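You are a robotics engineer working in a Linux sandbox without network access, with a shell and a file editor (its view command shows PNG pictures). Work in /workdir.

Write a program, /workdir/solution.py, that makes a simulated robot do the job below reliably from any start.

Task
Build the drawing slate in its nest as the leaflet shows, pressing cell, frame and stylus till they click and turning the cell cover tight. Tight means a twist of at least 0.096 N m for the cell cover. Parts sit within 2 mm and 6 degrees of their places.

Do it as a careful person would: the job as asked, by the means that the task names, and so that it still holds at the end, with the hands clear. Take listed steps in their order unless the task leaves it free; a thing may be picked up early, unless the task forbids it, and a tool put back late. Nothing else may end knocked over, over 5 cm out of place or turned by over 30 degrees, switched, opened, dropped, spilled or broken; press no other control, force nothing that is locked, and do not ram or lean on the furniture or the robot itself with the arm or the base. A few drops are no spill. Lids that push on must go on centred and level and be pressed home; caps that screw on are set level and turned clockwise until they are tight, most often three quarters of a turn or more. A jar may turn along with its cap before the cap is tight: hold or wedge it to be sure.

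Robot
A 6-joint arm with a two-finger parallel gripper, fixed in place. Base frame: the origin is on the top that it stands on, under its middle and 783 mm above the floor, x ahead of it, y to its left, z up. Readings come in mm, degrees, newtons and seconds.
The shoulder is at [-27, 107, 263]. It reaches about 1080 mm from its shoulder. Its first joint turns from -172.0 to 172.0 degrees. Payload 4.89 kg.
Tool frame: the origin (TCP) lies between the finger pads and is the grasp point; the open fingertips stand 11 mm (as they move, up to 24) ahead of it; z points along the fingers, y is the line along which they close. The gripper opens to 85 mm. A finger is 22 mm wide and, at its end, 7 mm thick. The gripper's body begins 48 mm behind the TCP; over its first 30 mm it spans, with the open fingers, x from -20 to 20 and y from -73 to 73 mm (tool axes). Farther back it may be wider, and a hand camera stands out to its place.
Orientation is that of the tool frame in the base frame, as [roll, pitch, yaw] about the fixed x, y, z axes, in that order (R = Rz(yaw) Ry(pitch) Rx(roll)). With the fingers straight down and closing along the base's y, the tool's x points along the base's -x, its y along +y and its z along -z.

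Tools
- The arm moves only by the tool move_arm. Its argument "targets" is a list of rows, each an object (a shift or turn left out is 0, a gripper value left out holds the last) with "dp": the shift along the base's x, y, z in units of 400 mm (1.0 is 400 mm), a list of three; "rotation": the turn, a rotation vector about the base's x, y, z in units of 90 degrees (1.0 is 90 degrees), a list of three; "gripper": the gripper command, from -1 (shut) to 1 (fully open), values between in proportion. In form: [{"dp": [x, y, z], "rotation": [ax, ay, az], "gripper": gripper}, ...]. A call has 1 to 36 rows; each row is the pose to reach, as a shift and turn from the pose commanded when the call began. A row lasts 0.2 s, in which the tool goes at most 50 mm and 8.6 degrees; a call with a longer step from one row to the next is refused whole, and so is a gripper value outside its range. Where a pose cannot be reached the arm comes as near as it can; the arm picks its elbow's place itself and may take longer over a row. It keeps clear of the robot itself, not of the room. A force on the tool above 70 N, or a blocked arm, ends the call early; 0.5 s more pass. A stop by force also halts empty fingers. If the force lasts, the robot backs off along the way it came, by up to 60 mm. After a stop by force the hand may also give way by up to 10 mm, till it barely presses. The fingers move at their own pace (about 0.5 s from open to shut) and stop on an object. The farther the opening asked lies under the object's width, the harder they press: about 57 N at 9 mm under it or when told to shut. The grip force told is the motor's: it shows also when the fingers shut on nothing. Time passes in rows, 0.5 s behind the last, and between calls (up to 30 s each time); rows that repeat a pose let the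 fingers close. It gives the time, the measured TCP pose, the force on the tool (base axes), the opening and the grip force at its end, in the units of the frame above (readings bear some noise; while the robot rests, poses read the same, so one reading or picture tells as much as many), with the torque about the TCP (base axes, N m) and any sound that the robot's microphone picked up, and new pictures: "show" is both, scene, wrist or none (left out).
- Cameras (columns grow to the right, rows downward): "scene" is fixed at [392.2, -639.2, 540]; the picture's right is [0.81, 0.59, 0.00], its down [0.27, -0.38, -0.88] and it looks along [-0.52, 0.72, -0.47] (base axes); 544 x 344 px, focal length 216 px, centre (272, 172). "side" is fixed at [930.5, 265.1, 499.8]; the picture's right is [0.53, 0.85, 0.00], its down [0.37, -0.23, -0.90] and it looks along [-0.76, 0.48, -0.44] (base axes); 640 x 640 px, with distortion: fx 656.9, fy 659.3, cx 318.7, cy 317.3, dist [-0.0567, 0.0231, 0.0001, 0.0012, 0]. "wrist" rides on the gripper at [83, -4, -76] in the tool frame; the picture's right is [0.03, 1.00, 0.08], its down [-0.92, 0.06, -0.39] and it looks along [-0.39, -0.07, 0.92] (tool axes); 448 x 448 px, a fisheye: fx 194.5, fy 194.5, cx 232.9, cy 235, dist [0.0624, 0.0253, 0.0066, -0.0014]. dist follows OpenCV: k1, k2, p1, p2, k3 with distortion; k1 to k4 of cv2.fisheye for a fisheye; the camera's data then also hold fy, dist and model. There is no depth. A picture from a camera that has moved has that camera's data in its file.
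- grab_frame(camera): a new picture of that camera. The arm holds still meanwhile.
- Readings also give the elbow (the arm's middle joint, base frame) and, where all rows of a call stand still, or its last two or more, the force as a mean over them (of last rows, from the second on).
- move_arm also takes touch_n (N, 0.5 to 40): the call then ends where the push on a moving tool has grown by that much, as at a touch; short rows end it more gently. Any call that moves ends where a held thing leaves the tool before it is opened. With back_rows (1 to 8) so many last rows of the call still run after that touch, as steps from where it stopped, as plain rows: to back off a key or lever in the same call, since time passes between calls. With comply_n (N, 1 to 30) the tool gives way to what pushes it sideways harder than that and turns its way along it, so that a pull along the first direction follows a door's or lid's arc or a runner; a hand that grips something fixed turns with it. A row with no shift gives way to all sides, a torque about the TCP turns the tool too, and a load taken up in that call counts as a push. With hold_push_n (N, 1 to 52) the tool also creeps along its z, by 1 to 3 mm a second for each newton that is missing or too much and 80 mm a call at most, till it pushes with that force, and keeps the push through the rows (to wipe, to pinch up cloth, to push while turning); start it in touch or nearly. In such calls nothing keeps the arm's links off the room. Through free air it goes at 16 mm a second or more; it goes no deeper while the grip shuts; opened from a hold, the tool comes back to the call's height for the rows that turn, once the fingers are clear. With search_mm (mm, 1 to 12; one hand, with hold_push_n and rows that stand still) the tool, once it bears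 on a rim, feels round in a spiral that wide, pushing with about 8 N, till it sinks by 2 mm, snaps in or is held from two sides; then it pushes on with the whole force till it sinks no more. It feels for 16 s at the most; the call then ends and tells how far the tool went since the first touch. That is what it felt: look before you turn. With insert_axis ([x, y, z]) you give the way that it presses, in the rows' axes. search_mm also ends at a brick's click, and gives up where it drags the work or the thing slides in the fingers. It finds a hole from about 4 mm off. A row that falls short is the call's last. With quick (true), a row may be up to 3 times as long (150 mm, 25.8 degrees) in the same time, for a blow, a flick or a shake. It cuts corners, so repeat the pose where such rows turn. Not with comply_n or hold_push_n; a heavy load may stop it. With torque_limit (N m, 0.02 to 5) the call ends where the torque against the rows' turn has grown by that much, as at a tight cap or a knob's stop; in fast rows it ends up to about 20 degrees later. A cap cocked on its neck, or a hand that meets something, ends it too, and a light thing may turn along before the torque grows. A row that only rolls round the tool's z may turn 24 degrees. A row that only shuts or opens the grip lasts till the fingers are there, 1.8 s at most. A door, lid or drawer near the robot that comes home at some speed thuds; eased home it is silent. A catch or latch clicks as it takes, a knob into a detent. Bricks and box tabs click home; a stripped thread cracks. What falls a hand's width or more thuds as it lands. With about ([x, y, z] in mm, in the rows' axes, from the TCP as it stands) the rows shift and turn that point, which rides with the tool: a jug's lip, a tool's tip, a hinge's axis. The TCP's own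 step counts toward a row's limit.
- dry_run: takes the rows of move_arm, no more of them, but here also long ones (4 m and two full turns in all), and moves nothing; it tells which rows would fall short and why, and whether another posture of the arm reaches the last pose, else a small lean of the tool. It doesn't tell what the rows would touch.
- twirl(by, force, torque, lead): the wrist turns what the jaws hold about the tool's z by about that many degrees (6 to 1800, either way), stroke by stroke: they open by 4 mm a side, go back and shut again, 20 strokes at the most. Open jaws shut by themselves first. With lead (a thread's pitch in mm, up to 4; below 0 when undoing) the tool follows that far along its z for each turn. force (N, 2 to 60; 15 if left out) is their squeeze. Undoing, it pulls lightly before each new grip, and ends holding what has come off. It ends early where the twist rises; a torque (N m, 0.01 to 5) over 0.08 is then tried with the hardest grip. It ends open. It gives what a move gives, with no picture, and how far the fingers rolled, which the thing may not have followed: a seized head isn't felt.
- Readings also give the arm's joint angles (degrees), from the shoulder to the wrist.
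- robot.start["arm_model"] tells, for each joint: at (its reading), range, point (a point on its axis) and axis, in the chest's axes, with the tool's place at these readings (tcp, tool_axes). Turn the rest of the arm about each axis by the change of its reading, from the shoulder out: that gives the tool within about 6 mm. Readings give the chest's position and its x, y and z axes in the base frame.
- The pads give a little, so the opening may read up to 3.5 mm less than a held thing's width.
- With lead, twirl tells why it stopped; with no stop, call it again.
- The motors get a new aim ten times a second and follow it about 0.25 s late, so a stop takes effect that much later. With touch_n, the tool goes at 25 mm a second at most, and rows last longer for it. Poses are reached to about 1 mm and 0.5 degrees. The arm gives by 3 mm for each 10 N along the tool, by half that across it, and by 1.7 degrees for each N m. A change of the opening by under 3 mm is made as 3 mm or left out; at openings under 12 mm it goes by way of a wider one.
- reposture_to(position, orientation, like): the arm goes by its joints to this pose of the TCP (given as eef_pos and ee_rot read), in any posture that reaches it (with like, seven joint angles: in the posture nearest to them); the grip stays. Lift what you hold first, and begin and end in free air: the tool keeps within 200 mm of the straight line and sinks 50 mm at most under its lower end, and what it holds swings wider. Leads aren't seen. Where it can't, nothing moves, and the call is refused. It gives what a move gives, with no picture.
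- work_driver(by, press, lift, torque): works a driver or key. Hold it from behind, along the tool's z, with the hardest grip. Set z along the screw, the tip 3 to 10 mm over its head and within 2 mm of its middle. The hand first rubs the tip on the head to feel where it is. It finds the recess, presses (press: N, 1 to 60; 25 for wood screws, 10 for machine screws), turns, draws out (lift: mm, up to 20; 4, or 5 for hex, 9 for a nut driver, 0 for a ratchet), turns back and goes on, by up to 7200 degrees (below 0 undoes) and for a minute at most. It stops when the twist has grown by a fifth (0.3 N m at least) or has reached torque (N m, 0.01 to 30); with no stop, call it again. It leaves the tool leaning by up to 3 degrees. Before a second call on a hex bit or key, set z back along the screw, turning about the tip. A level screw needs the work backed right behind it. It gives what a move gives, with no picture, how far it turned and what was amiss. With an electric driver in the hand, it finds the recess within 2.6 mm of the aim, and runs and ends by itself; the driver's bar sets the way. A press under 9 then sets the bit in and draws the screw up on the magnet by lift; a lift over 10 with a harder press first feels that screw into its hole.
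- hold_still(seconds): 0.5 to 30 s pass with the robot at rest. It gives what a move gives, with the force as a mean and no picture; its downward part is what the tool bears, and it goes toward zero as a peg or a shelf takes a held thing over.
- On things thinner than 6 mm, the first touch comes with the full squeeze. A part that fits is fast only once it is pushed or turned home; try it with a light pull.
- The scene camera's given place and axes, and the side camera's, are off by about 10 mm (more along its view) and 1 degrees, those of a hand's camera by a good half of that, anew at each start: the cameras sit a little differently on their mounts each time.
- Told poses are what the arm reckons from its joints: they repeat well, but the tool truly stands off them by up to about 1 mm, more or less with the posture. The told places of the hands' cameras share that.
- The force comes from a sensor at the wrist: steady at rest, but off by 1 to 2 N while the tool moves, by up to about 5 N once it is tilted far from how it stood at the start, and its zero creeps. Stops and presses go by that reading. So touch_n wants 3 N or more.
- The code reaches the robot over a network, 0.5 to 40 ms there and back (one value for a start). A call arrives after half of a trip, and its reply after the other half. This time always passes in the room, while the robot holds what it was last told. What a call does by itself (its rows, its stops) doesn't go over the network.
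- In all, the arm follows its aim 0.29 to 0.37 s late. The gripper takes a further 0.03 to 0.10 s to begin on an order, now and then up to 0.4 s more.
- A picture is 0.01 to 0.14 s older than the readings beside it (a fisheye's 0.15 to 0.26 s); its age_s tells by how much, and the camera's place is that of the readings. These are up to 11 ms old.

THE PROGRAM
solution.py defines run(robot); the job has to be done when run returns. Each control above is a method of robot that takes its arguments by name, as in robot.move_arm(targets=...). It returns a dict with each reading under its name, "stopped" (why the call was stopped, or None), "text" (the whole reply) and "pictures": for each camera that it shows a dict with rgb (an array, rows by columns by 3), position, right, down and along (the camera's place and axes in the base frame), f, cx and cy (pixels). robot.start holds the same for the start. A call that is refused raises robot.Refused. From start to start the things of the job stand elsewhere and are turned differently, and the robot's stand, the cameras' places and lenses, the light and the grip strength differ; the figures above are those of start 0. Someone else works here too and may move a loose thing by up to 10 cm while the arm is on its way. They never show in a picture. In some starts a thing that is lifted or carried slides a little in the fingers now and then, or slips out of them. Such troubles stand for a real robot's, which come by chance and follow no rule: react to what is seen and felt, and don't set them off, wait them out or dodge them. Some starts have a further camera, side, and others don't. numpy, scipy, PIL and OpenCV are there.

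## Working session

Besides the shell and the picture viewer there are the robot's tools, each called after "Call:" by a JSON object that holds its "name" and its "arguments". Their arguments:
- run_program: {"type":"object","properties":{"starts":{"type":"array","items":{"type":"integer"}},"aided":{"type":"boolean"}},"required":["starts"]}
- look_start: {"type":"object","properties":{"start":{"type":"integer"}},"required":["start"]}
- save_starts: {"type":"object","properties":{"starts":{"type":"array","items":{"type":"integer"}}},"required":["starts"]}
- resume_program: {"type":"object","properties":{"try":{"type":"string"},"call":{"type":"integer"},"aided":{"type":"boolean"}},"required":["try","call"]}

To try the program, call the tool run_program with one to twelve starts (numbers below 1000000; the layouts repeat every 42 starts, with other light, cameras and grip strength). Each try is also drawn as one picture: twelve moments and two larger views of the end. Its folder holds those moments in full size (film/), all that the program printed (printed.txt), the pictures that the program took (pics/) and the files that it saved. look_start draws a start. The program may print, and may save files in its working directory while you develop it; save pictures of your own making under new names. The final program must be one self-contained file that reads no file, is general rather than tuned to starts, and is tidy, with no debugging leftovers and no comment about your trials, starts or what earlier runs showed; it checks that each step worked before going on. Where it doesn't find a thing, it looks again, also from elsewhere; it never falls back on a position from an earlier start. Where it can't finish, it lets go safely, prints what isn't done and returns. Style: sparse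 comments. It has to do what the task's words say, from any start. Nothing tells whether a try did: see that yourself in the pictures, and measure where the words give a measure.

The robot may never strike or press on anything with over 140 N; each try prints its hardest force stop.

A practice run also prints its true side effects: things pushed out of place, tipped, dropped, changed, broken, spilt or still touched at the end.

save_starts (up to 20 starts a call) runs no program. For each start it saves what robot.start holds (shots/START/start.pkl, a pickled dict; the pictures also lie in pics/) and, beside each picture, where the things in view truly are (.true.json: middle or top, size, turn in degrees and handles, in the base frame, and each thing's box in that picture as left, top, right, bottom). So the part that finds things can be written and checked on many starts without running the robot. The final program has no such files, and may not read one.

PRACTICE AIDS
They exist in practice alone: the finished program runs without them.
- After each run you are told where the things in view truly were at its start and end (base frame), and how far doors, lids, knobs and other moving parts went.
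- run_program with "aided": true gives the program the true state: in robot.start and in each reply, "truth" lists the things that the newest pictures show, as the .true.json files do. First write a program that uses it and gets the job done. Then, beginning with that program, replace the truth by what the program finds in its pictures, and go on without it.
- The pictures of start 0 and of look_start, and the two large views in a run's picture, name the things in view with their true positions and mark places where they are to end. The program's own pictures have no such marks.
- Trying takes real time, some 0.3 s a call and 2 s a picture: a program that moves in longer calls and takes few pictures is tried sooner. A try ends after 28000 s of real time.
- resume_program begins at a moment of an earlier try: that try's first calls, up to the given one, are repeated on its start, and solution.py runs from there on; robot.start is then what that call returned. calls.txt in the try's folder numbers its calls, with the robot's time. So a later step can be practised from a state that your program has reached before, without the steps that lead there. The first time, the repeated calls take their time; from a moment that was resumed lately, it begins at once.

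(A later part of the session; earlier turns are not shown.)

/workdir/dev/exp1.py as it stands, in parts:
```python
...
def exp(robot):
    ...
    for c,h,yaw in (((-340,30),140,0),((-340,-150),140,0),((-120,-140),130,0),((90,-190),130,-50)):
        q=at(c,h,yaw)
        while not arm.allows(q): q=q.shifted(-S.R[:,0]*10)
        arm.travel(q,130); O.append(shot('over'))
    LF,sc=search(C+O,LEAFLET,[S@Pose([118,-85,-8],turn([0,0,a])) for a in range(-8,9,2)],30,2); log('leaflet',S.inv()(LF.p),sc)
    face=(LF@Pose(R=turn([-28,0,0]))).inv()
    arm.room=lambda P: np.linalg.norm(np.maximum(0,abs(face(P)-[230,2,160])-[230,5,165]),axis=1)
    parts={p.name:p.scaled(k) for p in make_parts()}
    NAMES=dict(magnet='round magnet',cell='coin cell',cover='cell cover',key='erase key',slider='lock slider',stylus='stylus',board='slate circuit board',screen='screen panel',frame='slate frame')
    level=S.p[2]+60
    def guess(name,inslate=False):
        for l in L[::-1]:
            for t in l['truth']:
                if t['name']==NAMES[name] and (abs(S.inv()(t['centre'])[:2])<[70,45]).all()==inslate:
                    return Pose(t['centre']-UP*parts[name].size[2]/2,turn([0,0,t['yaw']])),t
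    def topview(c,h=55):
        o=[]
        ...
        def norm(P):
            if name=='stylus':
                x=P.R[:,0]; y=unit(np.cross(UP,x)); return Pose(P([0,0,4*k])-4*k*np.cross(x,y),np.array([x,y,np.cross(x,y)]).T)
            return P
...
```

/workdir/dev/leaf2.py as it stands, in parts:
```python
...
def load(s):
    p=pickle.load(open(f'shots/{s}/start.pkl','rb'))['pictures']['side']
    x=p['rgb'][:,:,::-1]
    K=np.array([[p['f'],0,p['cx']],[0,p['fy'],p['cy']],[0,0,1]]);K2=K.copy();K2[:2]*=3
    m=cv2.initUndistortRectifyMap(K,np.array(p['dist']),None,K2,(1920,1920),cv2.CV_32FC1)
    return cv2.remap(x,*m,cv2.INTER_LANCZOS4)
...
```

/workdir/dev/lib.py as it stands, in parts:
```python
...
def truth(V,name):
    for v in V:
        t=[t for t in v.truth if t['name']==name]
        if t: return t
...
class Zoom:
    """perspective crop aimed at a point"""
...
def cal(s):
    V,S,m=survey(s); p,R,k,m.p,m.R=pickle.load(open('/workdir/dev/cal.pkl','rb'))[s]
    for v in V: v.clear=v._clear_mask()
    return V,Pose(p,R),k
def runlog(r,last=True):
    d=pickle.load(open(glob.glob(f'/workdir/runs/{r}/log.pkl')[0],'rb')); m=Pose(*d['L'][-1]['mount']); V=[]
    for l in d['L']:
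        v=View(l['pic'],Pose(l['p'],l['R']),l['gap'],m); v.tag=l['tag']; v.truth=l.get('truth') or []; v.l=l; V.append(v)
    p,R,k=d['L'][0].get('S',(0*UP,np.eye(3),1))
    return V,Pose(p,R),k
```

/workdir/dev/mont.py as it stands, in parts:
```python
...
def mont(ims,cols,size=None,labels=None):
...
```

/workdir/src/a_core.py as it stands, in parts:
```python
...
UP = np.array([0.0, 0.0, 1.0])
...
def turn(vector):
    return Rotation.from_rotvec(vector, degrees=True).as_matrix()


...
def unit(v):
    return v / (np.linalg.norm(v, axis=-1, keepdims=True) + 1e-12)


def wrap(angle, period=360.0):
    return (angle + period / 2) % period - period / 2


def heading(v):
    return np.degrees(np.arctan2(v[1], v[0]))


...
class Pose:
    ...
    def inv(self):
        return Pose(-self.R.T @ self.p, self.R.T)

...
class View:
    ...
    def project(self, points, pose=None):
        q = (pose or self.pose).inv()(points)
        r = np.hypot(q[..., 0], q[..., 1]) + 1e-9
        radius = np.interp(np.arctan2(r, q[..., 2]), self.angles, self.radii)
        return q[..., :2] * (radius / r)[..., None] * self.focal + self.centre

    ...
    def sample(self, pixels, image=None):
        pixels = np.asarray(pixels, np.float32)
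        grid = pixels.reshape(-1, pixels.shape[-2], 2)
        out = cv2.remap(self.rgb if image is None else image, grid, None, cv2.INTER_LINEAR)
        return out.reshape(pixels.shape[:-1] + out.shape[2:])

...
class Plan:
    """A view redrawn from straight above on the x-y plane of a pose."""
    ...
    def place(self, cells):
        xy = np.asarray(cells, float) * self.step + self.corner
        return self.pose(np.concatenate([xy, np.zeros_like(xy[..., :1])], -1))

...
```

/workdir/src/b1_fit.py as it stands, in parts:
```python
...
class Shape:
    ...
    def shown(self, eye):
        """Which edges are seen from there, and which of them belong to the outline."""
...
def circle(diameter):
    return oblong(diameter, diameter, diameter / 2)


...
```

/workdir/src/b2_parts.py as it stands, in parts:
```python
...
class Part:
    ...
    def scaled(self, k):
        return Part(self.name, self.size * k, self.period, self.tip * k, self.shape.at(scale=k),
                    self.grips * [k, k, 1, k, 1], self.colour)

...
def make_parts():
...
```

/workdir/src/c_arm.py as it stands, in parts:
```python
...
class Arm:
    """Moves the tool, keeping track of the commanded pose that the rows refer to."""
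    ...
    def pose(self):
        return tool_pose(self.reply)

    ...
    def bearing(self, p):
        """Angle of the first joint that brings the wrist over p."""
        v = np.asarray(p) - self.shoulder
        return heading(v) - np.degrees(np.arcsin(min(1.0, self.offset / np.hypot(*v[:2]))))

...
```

```bash
cd /workdir
cat > src/b3_spot.py <<'E'
# ---------------------------------------------------------------- spotting parts

def sweep(view, shape, level, yaws, count=5):
    """The poses on a level at which a shape's edges, as seen from above, match a view best."""
    index = np.flatnonzero(shape.shown(1e4 * UP)[0] & (abs(shape.edges[:, 1, 2]) < 0.5))
    index = index[::len(index) // 80 + 1]
    top = shape.edges[index, 0, 2].mean()
    height = view.pose.p[2] - level - top
    plan = Plan(view, Pose([*view.pose.p[:2], level + top]), 2.2 * height, height / 160)
    smooth = cv2.GaussianBlur(plan.rgb, (0, 0), 0.7)
    slopes = np.stack([cv2.Sobel(smooth, -1, *order, scale=0.25) for order in ((1, 0), (0, 1))])
    size = np.sqrt((slopes ** 2).sum((0, 3))) + 12
    maps, pad, n = {}, int(90 / plan.step), len(size)
    scores = np.zeros((len(yaws), n, n), np.float32)
    for score, yaw in zip(scores, yaws):
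        for (point, _, normal, _), tone in zip(shape.edges[index] @ turn([0, 0, yaw]).T, shape.tone[index]):
            key = (round(heading(normal) / 15) % 24, *tone)
            if key not in maps:
                across, along = np.tensordot(np.float32(turn([0, 0, 180 - 15 * key[0]])[:2, :2]), slopes, 1)
                step = across @ np.float32(unit(tone)) if tone.any() else np.linalg.norm(across, axis=-1)
                maps[key] = np.pad(np.maximum(-0.2, (step - 0.7 * np.linalg.norm(along, axis=-1)) / size) * plan.clear, pad)
            column, row = np.int32(np.round(point[:2] / plan.step)) + pad
            score += maps[key][row:row + n, column:column + n]
    best, results = scores.max(0) / len(index), []
    for _ in range(count):
        _, score, _, (column, row) = cv2.minMaxLoc(best)
        results.append((score, Pose(plan.place((column, row)) - top * UP, turn([0, 0, yaws[scores[:, row, column].argmax()]]))))
        cv2.circle(best, (column, row), int(12 / plan.step), -1, -1)
    return results


E
cat > dev/t.py <<'E'
from geo import *
import time
NAMES=dict(magnet='round magnet',cell='coin cell',cover='cell cover',board='slate circuit board',screen='screen panel')
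Y=dict(magnet=[0],cell=range(0,90,15),cover=range(0,180,12),board=range(0,360,5),screen=range(0,180,3))
LV=dict(magnet=5.5,cell=5.5,cover=-5,board=5.5,screen=5.5)
out={}
for s in range(int(sys.argv[1]),36,2):
    V,S,k=cal(s); parts={p.name:p.scaled(k) for p in make_parts()}
    O=[v for v in V if v.tag in('over','nest')]
    for n in NAMES:
        T=np.array([t['centre'] for v in O for t in v.truth if t['name']==NAMES[n]]); t0=time.time(); C=[]
        for i,v in enumerate(V):
            if v in O or v.tag==NAMES[n]+':top':
                if v not in O: T=np.r_[T,[t['centre'] for t in v.truth if t['name']==NAMES[n]]]
                for sc,P in sweep(v,parts[n].shape,S.p[2]+LV[n],Y[n]):
                    C.append((sc,np.linalg.norm((T-P.p)[:,:2],axis=1).min(),v in O,i,P.p,P.R))
        out[s,n]=C
pickle.dump(out,open(f'v/sw{sys.argv[1]}.pkl','wb'))
E
time (OMP_NUM_THREADS=1 python dev/t.py 0 & OMP_NUM_THREADS=1 python dev/t.py 1; wait)
cat > dev/t2.py <<'E'
from geo import *
out={**pickle.load(open('v/sw0.pkl','rb')),**pickle.load(open('v/sw1.pkl','rb'))}; cp=pickle.load(open('dev/cal.pkl','rb'))
for n in ('magnet','cell','cover','board','screen'):
    for o in (True,False):
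        a=[]
        for s in range(36):
            S=Pose(*cp[s][:2]); C=[c for c in out[s,n] if c[2]==o and (q:=S.inv()(c[4]))[1]<135 and not(q[0]>115 and q[1]>-85)]
            a.append([max([c[0] for c in C if c[1]<7],default=0),max([c[0] for c in C if c[1]>=7],default=0)])
        a=np.array(a); print(n,'over' if o else 'top','true',np.sort(a[:,0])[[0,1,2,18]],'false',np.sort(a[:,1])[[18,-3,-2,-1]],'bad',np.flatnonzero(a[:,0]<a[:,1]+.05))
E
python dev/t2.py
```

```text
magnet over true [0.79 0.79 0.79 0.82] false [0.82 0.85 0.85 0.85] bad [ 1  2  3  4  5  7  9 10 11 12 13 14 15 16 17 18 19 20 21 22 24 25 27 28 29 31 32 33 34 35]
magnet top true [0.79 0.79 0.8  0.83] false [0.64 0.72 0.74 0.8 ] bad [11]
cell over true [0.24 0.26 0.26 0.36] false [0.31 0.38 0.4  0.46] bad [ 1  4  6  7  8  9 10 11 15 19 20 22 25 27 28 29 30 31 32 34]
cell top true [0.43 0.44 0.45 0.54] false [0.26 0.28 0.28 0.3 ] bad []
cover over true [0.   0.42 0.43 0.6 ] false [0.44 0.51 0.53 0.57] bad [ 0  7 15 17 20 24]
cover top true [0.35 0.57 0.59 0.7 ] false [0.31 0.38 0.38 0.39] bad [17]
board over true [0.3  0.37 0.37 0.43] false [0.24 0.27 0.28 0.3 ] bad []
board top true [0.34 0.4  0.4  0.49] false [0.26 0.29 0.31 0.31] bad []
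screen over true [0.78 0.79 0.79 0.82] false [0.52 0.56 0.58 0.61] bad []
screen top true [0.74 0.74 0.75 0.83] false [0.49 0.52 0.53 0.54] bad []
real	2m48.780s
user	5m28.425s
sys	0m1.794s
```

```bash
cd /workdir && cat > dev/t2.py <<'E'
from geo import *
out={**pickle.load(open('v/sw0.pkl','rb')),**pickle.load(open('v/sw1.pkl','rb'))}; cp=pickle.load(open('dev/cal.pkl','rb'))
ims=[];M=[];Cc=[]
for s in range(36):
    V,S,k=cal(s); O=[v for v in V if v.tag in('over','nest')]
    white=np.percentile(np.concatenate([v.rgb.mean(2)[v.clear>0] for v in O]),90)
    for n,A in (('magnet',M),('cell',Cc)):
        for c in out[s,n]:
            if c[1]<4:
                col=V[c[3]].sample(V[c[3]].project(c[4]+np.c_[circle(13),np.full(len(circle(13)),4)])); A.append([s,c[2],np.median(col.mean(1))/white,white])
    for n,ss in (('magnet',(1,2,11)),('cell',(1,4,6,7,8,9,10,28)),('cover',(0,7,15,17,20,24))):
        if s in ss:
            C=[c for c in out[s,n] if c[2] and (q:=S.inv()(c[4]))[1]<135 and not(q[0]>115 and q[1]>-85)]
            for c in (max([c for c in C if c[1]<7],key=lambda c:c[0],default=None),max([c for c in C if c[1]>=7],key=lambda c:c[0])):
                if c is None: print(s,n,S.inv()(truth(V,'cell cover')[0]['centre'])); c=C[0]
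                im=Zoom(V[c[3]],c[4],60,180,S.R[:,1]).im; cv2.putText(im,f'{s} {n} {c[0]:.2f}',(2,14),0,.5,(0,0,255),1); ims.append(im)
M=np.array(M);Cc=np.array(Cc); print(np.percentile(M[:,2],[0,5,50,95,100]),np.percentile(Cc[:,2],[0,5,50,95,100]),np.percentile(M[:,3],[0,50,100]))
cv2.imwrite('v/a.png',mont(ims,8))
E
python dev/t2.py
```

```text
17 cover [ 213.67 -156.77    4.25]
[0.24 0.3  0.39 0.58 0.91] [0.42 0.53 0.81 1.17 1.25] [195.33 217.33 254.67]
```

View /workdir/v/a.png

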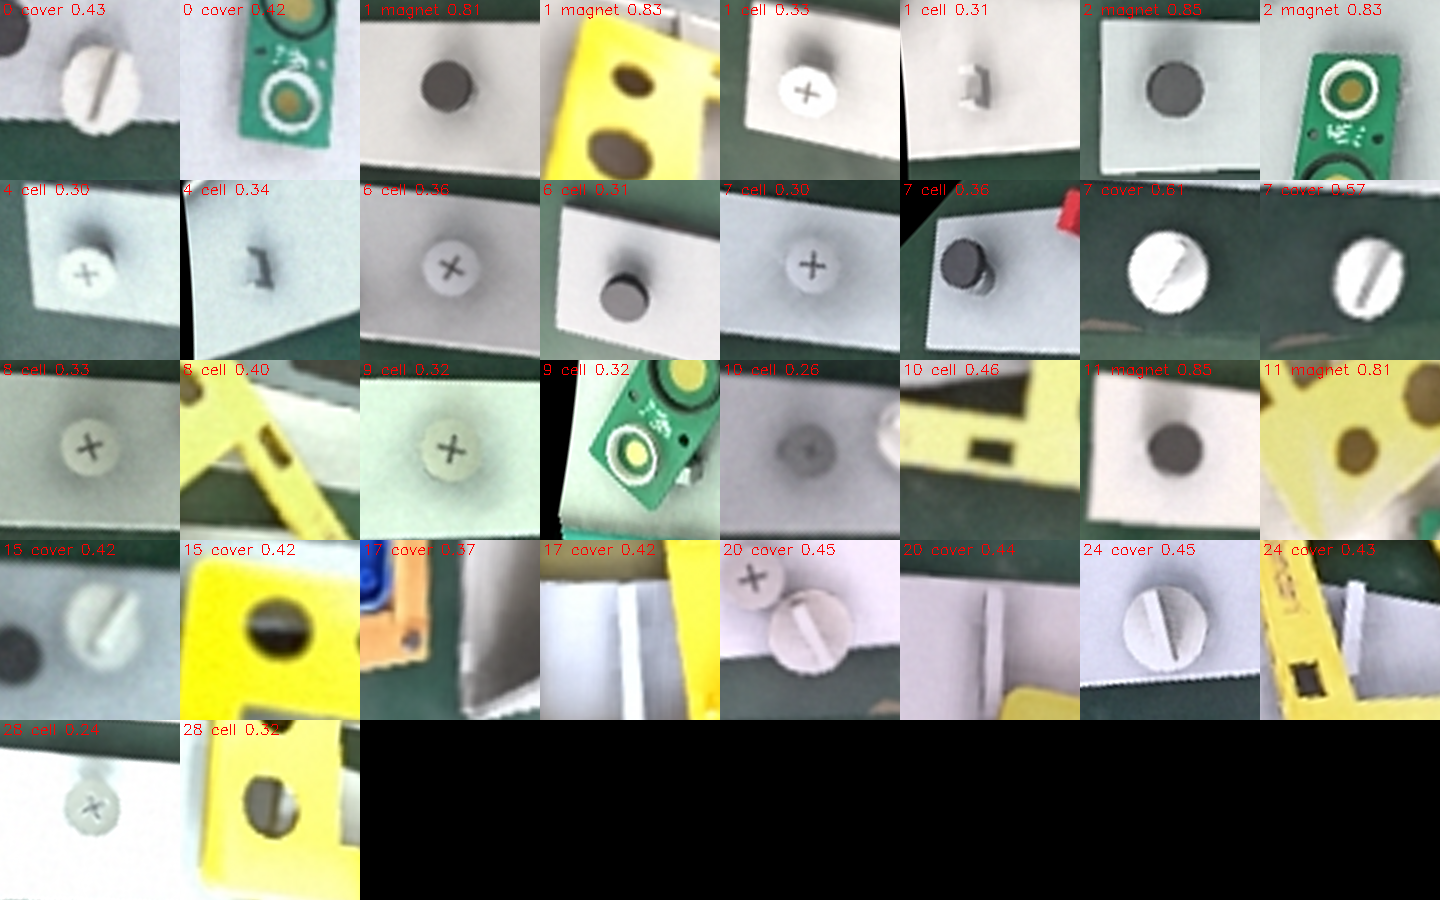

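```bash
cd /workdir && cat > dev/t2.py <<'E'
from geo import *
ims=[]
for s,n in [(16,'erase key'),(24,'erase key'),(32,'erase key'),(1,'erase key')]+[(s,'lock slider') for s in (2,15,20,24,35,1)]:
    V,S,k=cal(s)
    for v in V:
        if v.tag.startswith(n):
            t=[t for t in v.truth if t['name']==n]
            if not t: continue
            t=t[0]; im=Zoom(v,t['centre'],30,280).im; cv2.putText(im,f"{s} {t['yaw']} {t['tilt']} d{np.linalg.norm(t['centre']-v.pose.p):.0f}",(2,14),0,.5,(255,0,255),1); ims.append(im)
cv2.imwrite('v/a.png',mont(ims,6))
E
python dev/t2.py
```

```text
(no output)
```

View /workdir/v/a.png

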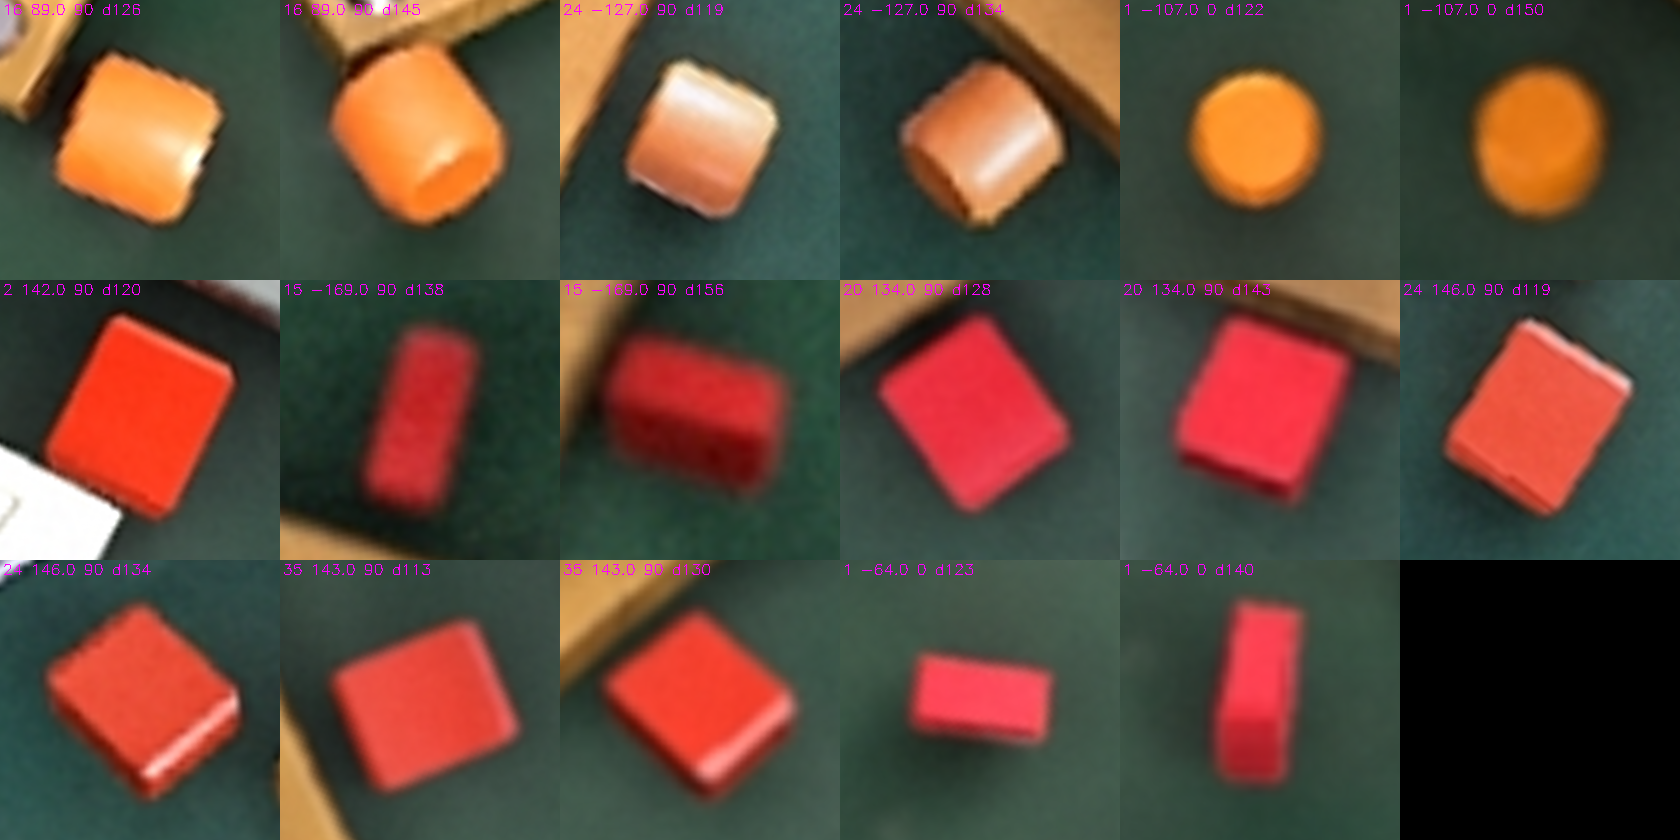

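```bash
cd /workdir && cat > dev/t2.py <<'E'
from geo import *
class Rb: pass
A=[]
for s in range(36):
    V,S,k=cal(s); r=Rb(); r.start=pickle.load(open(f'shots/{s}/start.pkl','rb')); arm=Arm(r)
    b=truth(V,'slate circuit board')[0]; st=truth(V,'stylus')[0]; sc=truth(V,'screen panel')[0]
    A.append([s,*S.inv()([0,0,0])[:2],wrap(S.yaw-arm.bearing(S([53,0,0]))),wrap(b['yaw']-arm.bearing(b['centre'])),wrap(st['yaw']-arm.bearing(st['centre'])),wrap(sc['yaw']-S.yaw),*S.inv()(sc['centre'])[:2]])
print(np.array(A).round().astype(int).T)
E
python dev/t2.py
```

```text
[[   0    1    2    3    4    5    6    7    8    9   10   11   12   13   14   15   16   17   18   19   20   21   22   23   24   25   26   27   28   29   30   31   32   33   34   35]
 [-669 -772 -761 -684 -808 -738 -600 -804 -738 -734 -851 -847 -712 -810 -817 -692 -783 -844 -774 -816 -696 -796 -783 -782 -811 -699 -769 -614 -704 -818 -851 -612 -779 -810 -789 -767]
 [ 243  -32  -55  307  -80  -31  292  -94  -68   -9  -19  -24  298 -104 -103  298  -27  -23  -37  -88  323  -13  -24  -29    4  293  -63  311  262  -96  -22  307  -25 -108  -95  -56]
 [  24    3    9   32    3    3   34    5    8    5    7    3   27    5    3   31    3    8    3   -1   32    4    4    3   12   30    1   35   28    3    7   35    3    4    6    8]
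 [  39   14 -167 -123 -160  159   54   11   15  -18 -169 -179   62 -171 -163   26  167   17  173 -179   31 -149   30    6    6   38    8  -97   38  176   12 -132 -169   20 -164   10]
 [  69   -3 -129   86   21  124  124 -157   36 -151   21   95 -162 -178  119  -26  -18 -143  112 -109   39   36   27   97  -77   50 -133 -108  175   89 -166   54   75  150 -174  -85]
 [ 166  171  168  162 -155  -18  -18  160  -18  177 -179    5  -23  176  175  -14 -172  -26  174    9 -178 -178 -166  -16   19 -151 -173    5   -9   35    4    7  151   -1 -165  177]
 [-313 -310 -285 -308 -285 -293 -298 -316 -308 -292 -305 -309 -342 -327 -296 -296 -304 -325 -315 -295 -307 -293 -281 -323 -326 -308 -340 -296 -331 -314 -316 -304 -308 -322 -348 -298]
 [ -72  -35  -70  -79  -48  -96  -82 -104  -89  -71  -34  -53  -91  -51  -58  -71  -80  -60  -57  -73  -83  -56  -96  -72  -91  -56  -90  -72  -55  -70  -50  -84 -102  -36  -82  -62]]
```

```bash
cd /workdir
grep -E "CHECK|down |touch|push|ease" runs/014_start1/log.txt | cut -c1-170 | sed 's/  */ /g' | sed -n 6,62p
```

```text
 down True [-0.04 0.05 1.65]
 down tip [-37.84 0.02 5.29] F [-0.5, 0.0, 1.0] M [0.0, -0.08, 0.02] gap 16.8 26.2 stopped in row 10: the force on the tool changed by as much as was asked; the com
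 released tip [-37.94 -0.01 5.4 ] F [-0.4, -0.2, 0.6] M [-0.01, -0.06, 0.02] gap 22.4 0.0 None | t 136.4
 CHECK magnet [0.25 0.37 0.83] [ 3.88 -5.21 0.11] [0.74 0.36] slate [-1.16 0.04 0. ] -0.1967299639436817
 down True [0.8 0.1 1.53]
 down tip [4.23 0.15 5.24] F [0.0, -0.5, 0.6] M [0.04, 0.0, 0.02] gap 16.4 31.2 stopped in row 10: the force on the tool changed by as much as was asked; the commanded 
 released tip [4.19 0.15 5.46] F [-0.1, -0.5, 0.0] M [0.05, -0.01, 0.03] gap 22.4 0.0 None | t 170.0
 CHECK magnet [-0.55 0.2 1.43] [ 0.86 -6.84 0.06] [0.71 0.66] slate [-0.27 0.23 -0. ] -0.08176162255156783
 down False [-0.28 0.23 0.51]
 down tip [48.2 0.25 6.92] F [-0.7, -0.2, 2.4] M [-0.01, -0.17, -0.01] gap 58.1 32.0 None | t 203.0
 released tip [47.95 0.13 6.97] F [-0.7, -0.3, 0.3] M [0.04, -0.11, 0.0] gap 63.7 0.1 None | t 204.5
 CHECK board [-0.32 -0.4 -0.95] [-2.61 0.11 -0.7 ] [0.52 0.45] slate [ 0.05 0.36 -0. ] 0.013510667112399233
 down True [0.32 0.41 1.92]
 down tip [50. 14.12 10.41] F [-0.5, 0.3, 0.3] M [-0.02, -0.08, 0.02] gap 17.8 25.6 stopped in row 10: the force on the tool changed by as much as was asked; the comm
 released tip [50.1 14.2 11.45] F [-1.0, 1.1, 1.8] M [-0.04, -0.08, 0.02] gap 23.4 0.0 None | t 239.7
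 CHECK cell [-0.35 0.27 2.56] [ 0.3 0.13 -0.04] [0.78 0.95] slate [ 0.28 0.59 -0. ] -0.02534391913972911
 touch tip [49.95 14.33 12.28] F [-0.5, 0.2, 0.6] M [-0.01, -0.12, 0.01] gap 0.0 44.3 stopped in row 9: the force on the tool changed by as much as was asked; the comma
 push 4 tip [50.44 14.44 11.98] F [-0.6, -0.2, 3.7] M [-0.05, -0.08, 0.0] gap 0.0 43.5 None | t 259.2
 push 8 tip [50.07 14.24 11.68] F [-0.6, 0.3, 7.1] M [-0.04, -0.09, 0.0] gap 0.0 43.3 None | t 261.1
 push 14 tip [50.63 14.51 10.18] F [-1.1, -1.6, 12.9] M [-0.09, -0.04, 0.02] gap 0.0 44.2 None | t 262.9
 push 20 tip [50.88 14.56 9.98] F [-1.5, -4.0, 18.8] M [-0.15, -0.04, 0.04] gap 0.0 43.5 None | t 264.7
 push 28 tip [51.1 14.51 9.78] F [-2.1, -7.5, 26.4] M [-0.2, -0.01, 0.02] gap 0.0 44.0 None | t 266.6
 push 36 tip [50.98 14.58 9.78] F [-3.0, -11.0, 35.1] M [-0.31, -0.02, 0.02] gap 0.0 43.6 None | t 268.4
 ease tip [50.18 14.44 10.68] F [-0.3, 1.0, 3.4] M [-0.04, -0.07, 0.02] gap 0.0 43.4 None | t 270.3
 CHECK cell [-0.31 0.04 1.67] [ 0.1 0.79 28.76] [0.83 0.94] slate [ 0.3 0.59 -0. ] 0.03884179047220471
 down False [ 0.02 -0.4 0.16]
 down tip [ 14.83 -35.7 12.77] F [-0.6, -1.0, 2.8] M [0.04, -0.11, 0.01] gap 6.3 52.8 None | t 306.4
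 released tip [ 14.76 -35.36 11.52] F [-0.2, 0.3, 0.3] M [-0.03, -0.04, 0.02] gap 11.9 0.3 None | t 307.9
 CHECK slider [ 3.5 -0.95 0.01] [ 2.93 15.6 0.06] [0.69 0.66] slate [-0.04 0.47 -0. ] -0.02237822748185181
 down False [-0.08 -0.11 0.42]
 down tip [ 49.25 -17.8 12.37] F [-0.2, -0.4, 2.9] M [-0.1, 0.0, 0.02] gap 12.9 30.3 None | t 340.2
 released tip [ 49.42 -17.66 10.75] F [-0.2, 0.2, 0.4] M [-0.06, -0.03, 0.0] gap 17.5 0.1 None | t 341.7
 CHECK key [ 0.88 -1.2 0.86] [-0.49 5.19 0.69] [0.83 0.85] slate [ 0.16 0.2 -0. ] -0.003933451107187125
 down True [-0.19 -0.07 0.05]
 down tip [-18.04 -0.2 8.14] F [-1.2, -0.3, 0.8] M [-0.01, -0.18, 0.02] gap 54.2 30.0 stopped in row 10: the force on the tool changed by as much as was asked; the 
 released tip [-18.01 -0.29 9.11] F [-0.9, -0.3, 0.3] M [0.01, -0.15, 0.03] gap 59.1 0.0 None | t 378.3
 CHECK screen [-0.4 -0.33 -0.34] [ 0.14 -0.73 -0.23] [0.96 0.96] slate [-1.04 0.3 0. ] -0.0025304184587326972
 down True [-0.13 0.4 2.2 ]
 down tip [-64.42 0.29 12.74] F [-0.7, -0.4, 0.7] M [0.1, -0.08, 0.0] gap 11.5 28.2 stopped in row 15: the force on the tool changed by as much as was asked; the com
 released tip [-64.42 0.29 12.72] F [-0.6, -0.6, 0.4] M [0.08, -0.09, 0.01] gap 16.8 0.1 None | t 417.2
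 CHECK frame [-0.23 0.26 2.21] [-0.51 -0.35 0.22] [0.44 0.73] slate [-1.01 0.01 0. ] 0.34055104208137266
 touch tip [-5.32 0.44 16.82] F [-0.6, -0.1, 1.0] M [-0.01, -0.12, 0.01] gap 60.5 0.3 stopped in row 8: the force on the tool changed by as much as was asked; the comm
 push 4 tip [-4.95 0.24 16.52] F [-0.6, -0.3, 3.9] M [-0.08, -0.17, -0.02] gap 60.5 0.6 None | t 435.8
 push 8 tip [-4.85 0.27 16.32] F [0.3, -1.0, 8.7] M [-0.07, -0.16, -0.06] gap 60.9 1.7 None | t 437.6
 push 14 tip [-4.7 0.19 15.99] F [-0.3, -3.7, 14.6] M [-0.1, -0.15, -0.08] gap 61.2 4.5 None | t 439.5
 push 20 tip [-4.48 0.5 14.78] F [-0.8, -3.6, 19.0] M [-0.06, 0.03, 0.01] gap 59.5 5.7 None | t 442.0
 push 28 tip [-4.2 -0.59 14.16] F [-1.0, -5.9, 25.4] M [-0.17, -0.03, -0.02] gap 59.8 9.3 None | t 444.5
 push 36 tip [-3.73 -0.28 13.34] F [-0.7, -8.8, 36.7] M [-0.18, -0.04, 0.01] gap 62.6 16.4 None | t 446.9
 push 44 tip [-3.68 0.13 13.42] F [-2.0, -11.7, 44.7] M [-0.24, -0.03, 0.01] gap 63.3 20.6 None | t 448.8
 push 50 tip [-3.69 0.13 13.2 ] F [-3.1, -14.1, 51.1] M [-0.31, -0.1, 0.01] gap 64.0 24.2 None | t 450.6
 ease tip [-4.89 0.15 15.43] F [0.0, 0.7, 0.7] M [-0.13, -0.1, 0.03] gap 58.4 0.5 stopped in row 6: the held thing left the tool; the commanded pose is now the measure
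 CHECK frame [-0.19 -0.49 1.16] [-0.2 -0.11 0.17] [0.73 0.66] slate [-1.08 -0.37 0. ] 0.1955784454597449
 down True [0.44 0.54 4.83]
 down tip [49.68 14.84 22.09] F [-0.7, -0.6, 0.2] M [0.05, -0.15, 0.01] gap 4.9 50.3 stopped in row 7: the force on the tool changed by as much as was asked; the comman
 push tip [49.69 14.55 21.99] F [-1.4, 0.2, 3.4] M [0.02, -0.12, 0.0] gap 4.9 51.0 None | t 489.1
 CHECK cover [0.32 0.64 4.64] [0.65 3.72 0.3 ] [0.65 0.88] slate [-1.47 0.11 0. ] -0.08132987647717016
 down True [0.77 0.33 0.9 ]
```

```bash
cd /workdir && cat > dev/t2.py <<'E'
from geo import *
V,S,k=runlog('014_start1'); ims=[]
for tag,p,size in (('magnet:above',(-40,0,8),60),('board:above',(53,0,12),100),('board:check',(53,0,8),90),('cell:above',(53,15.5,14),60),('slider:above',(16,-37.8,16),60),('key:above',(53,-18,16),60),('screen:above',(-18,0,16),150),('screen:check',(-18,0,12),150),('frame:above',(0,0,20),220),('cover:above',(53,15.5,22),60),('stylus:above',(-18,36,26),130),('stylus:check',(-18,26,20),130)):
    v=[v for v in V if v.tag==tag][0]; ims.append(Zoom(v,S(np.array(p)*k),size,380).im)
cv2.imwrite('v/a.png',mont(ims,4))
E
python dev/t2.py
```

```text
(no output)
```

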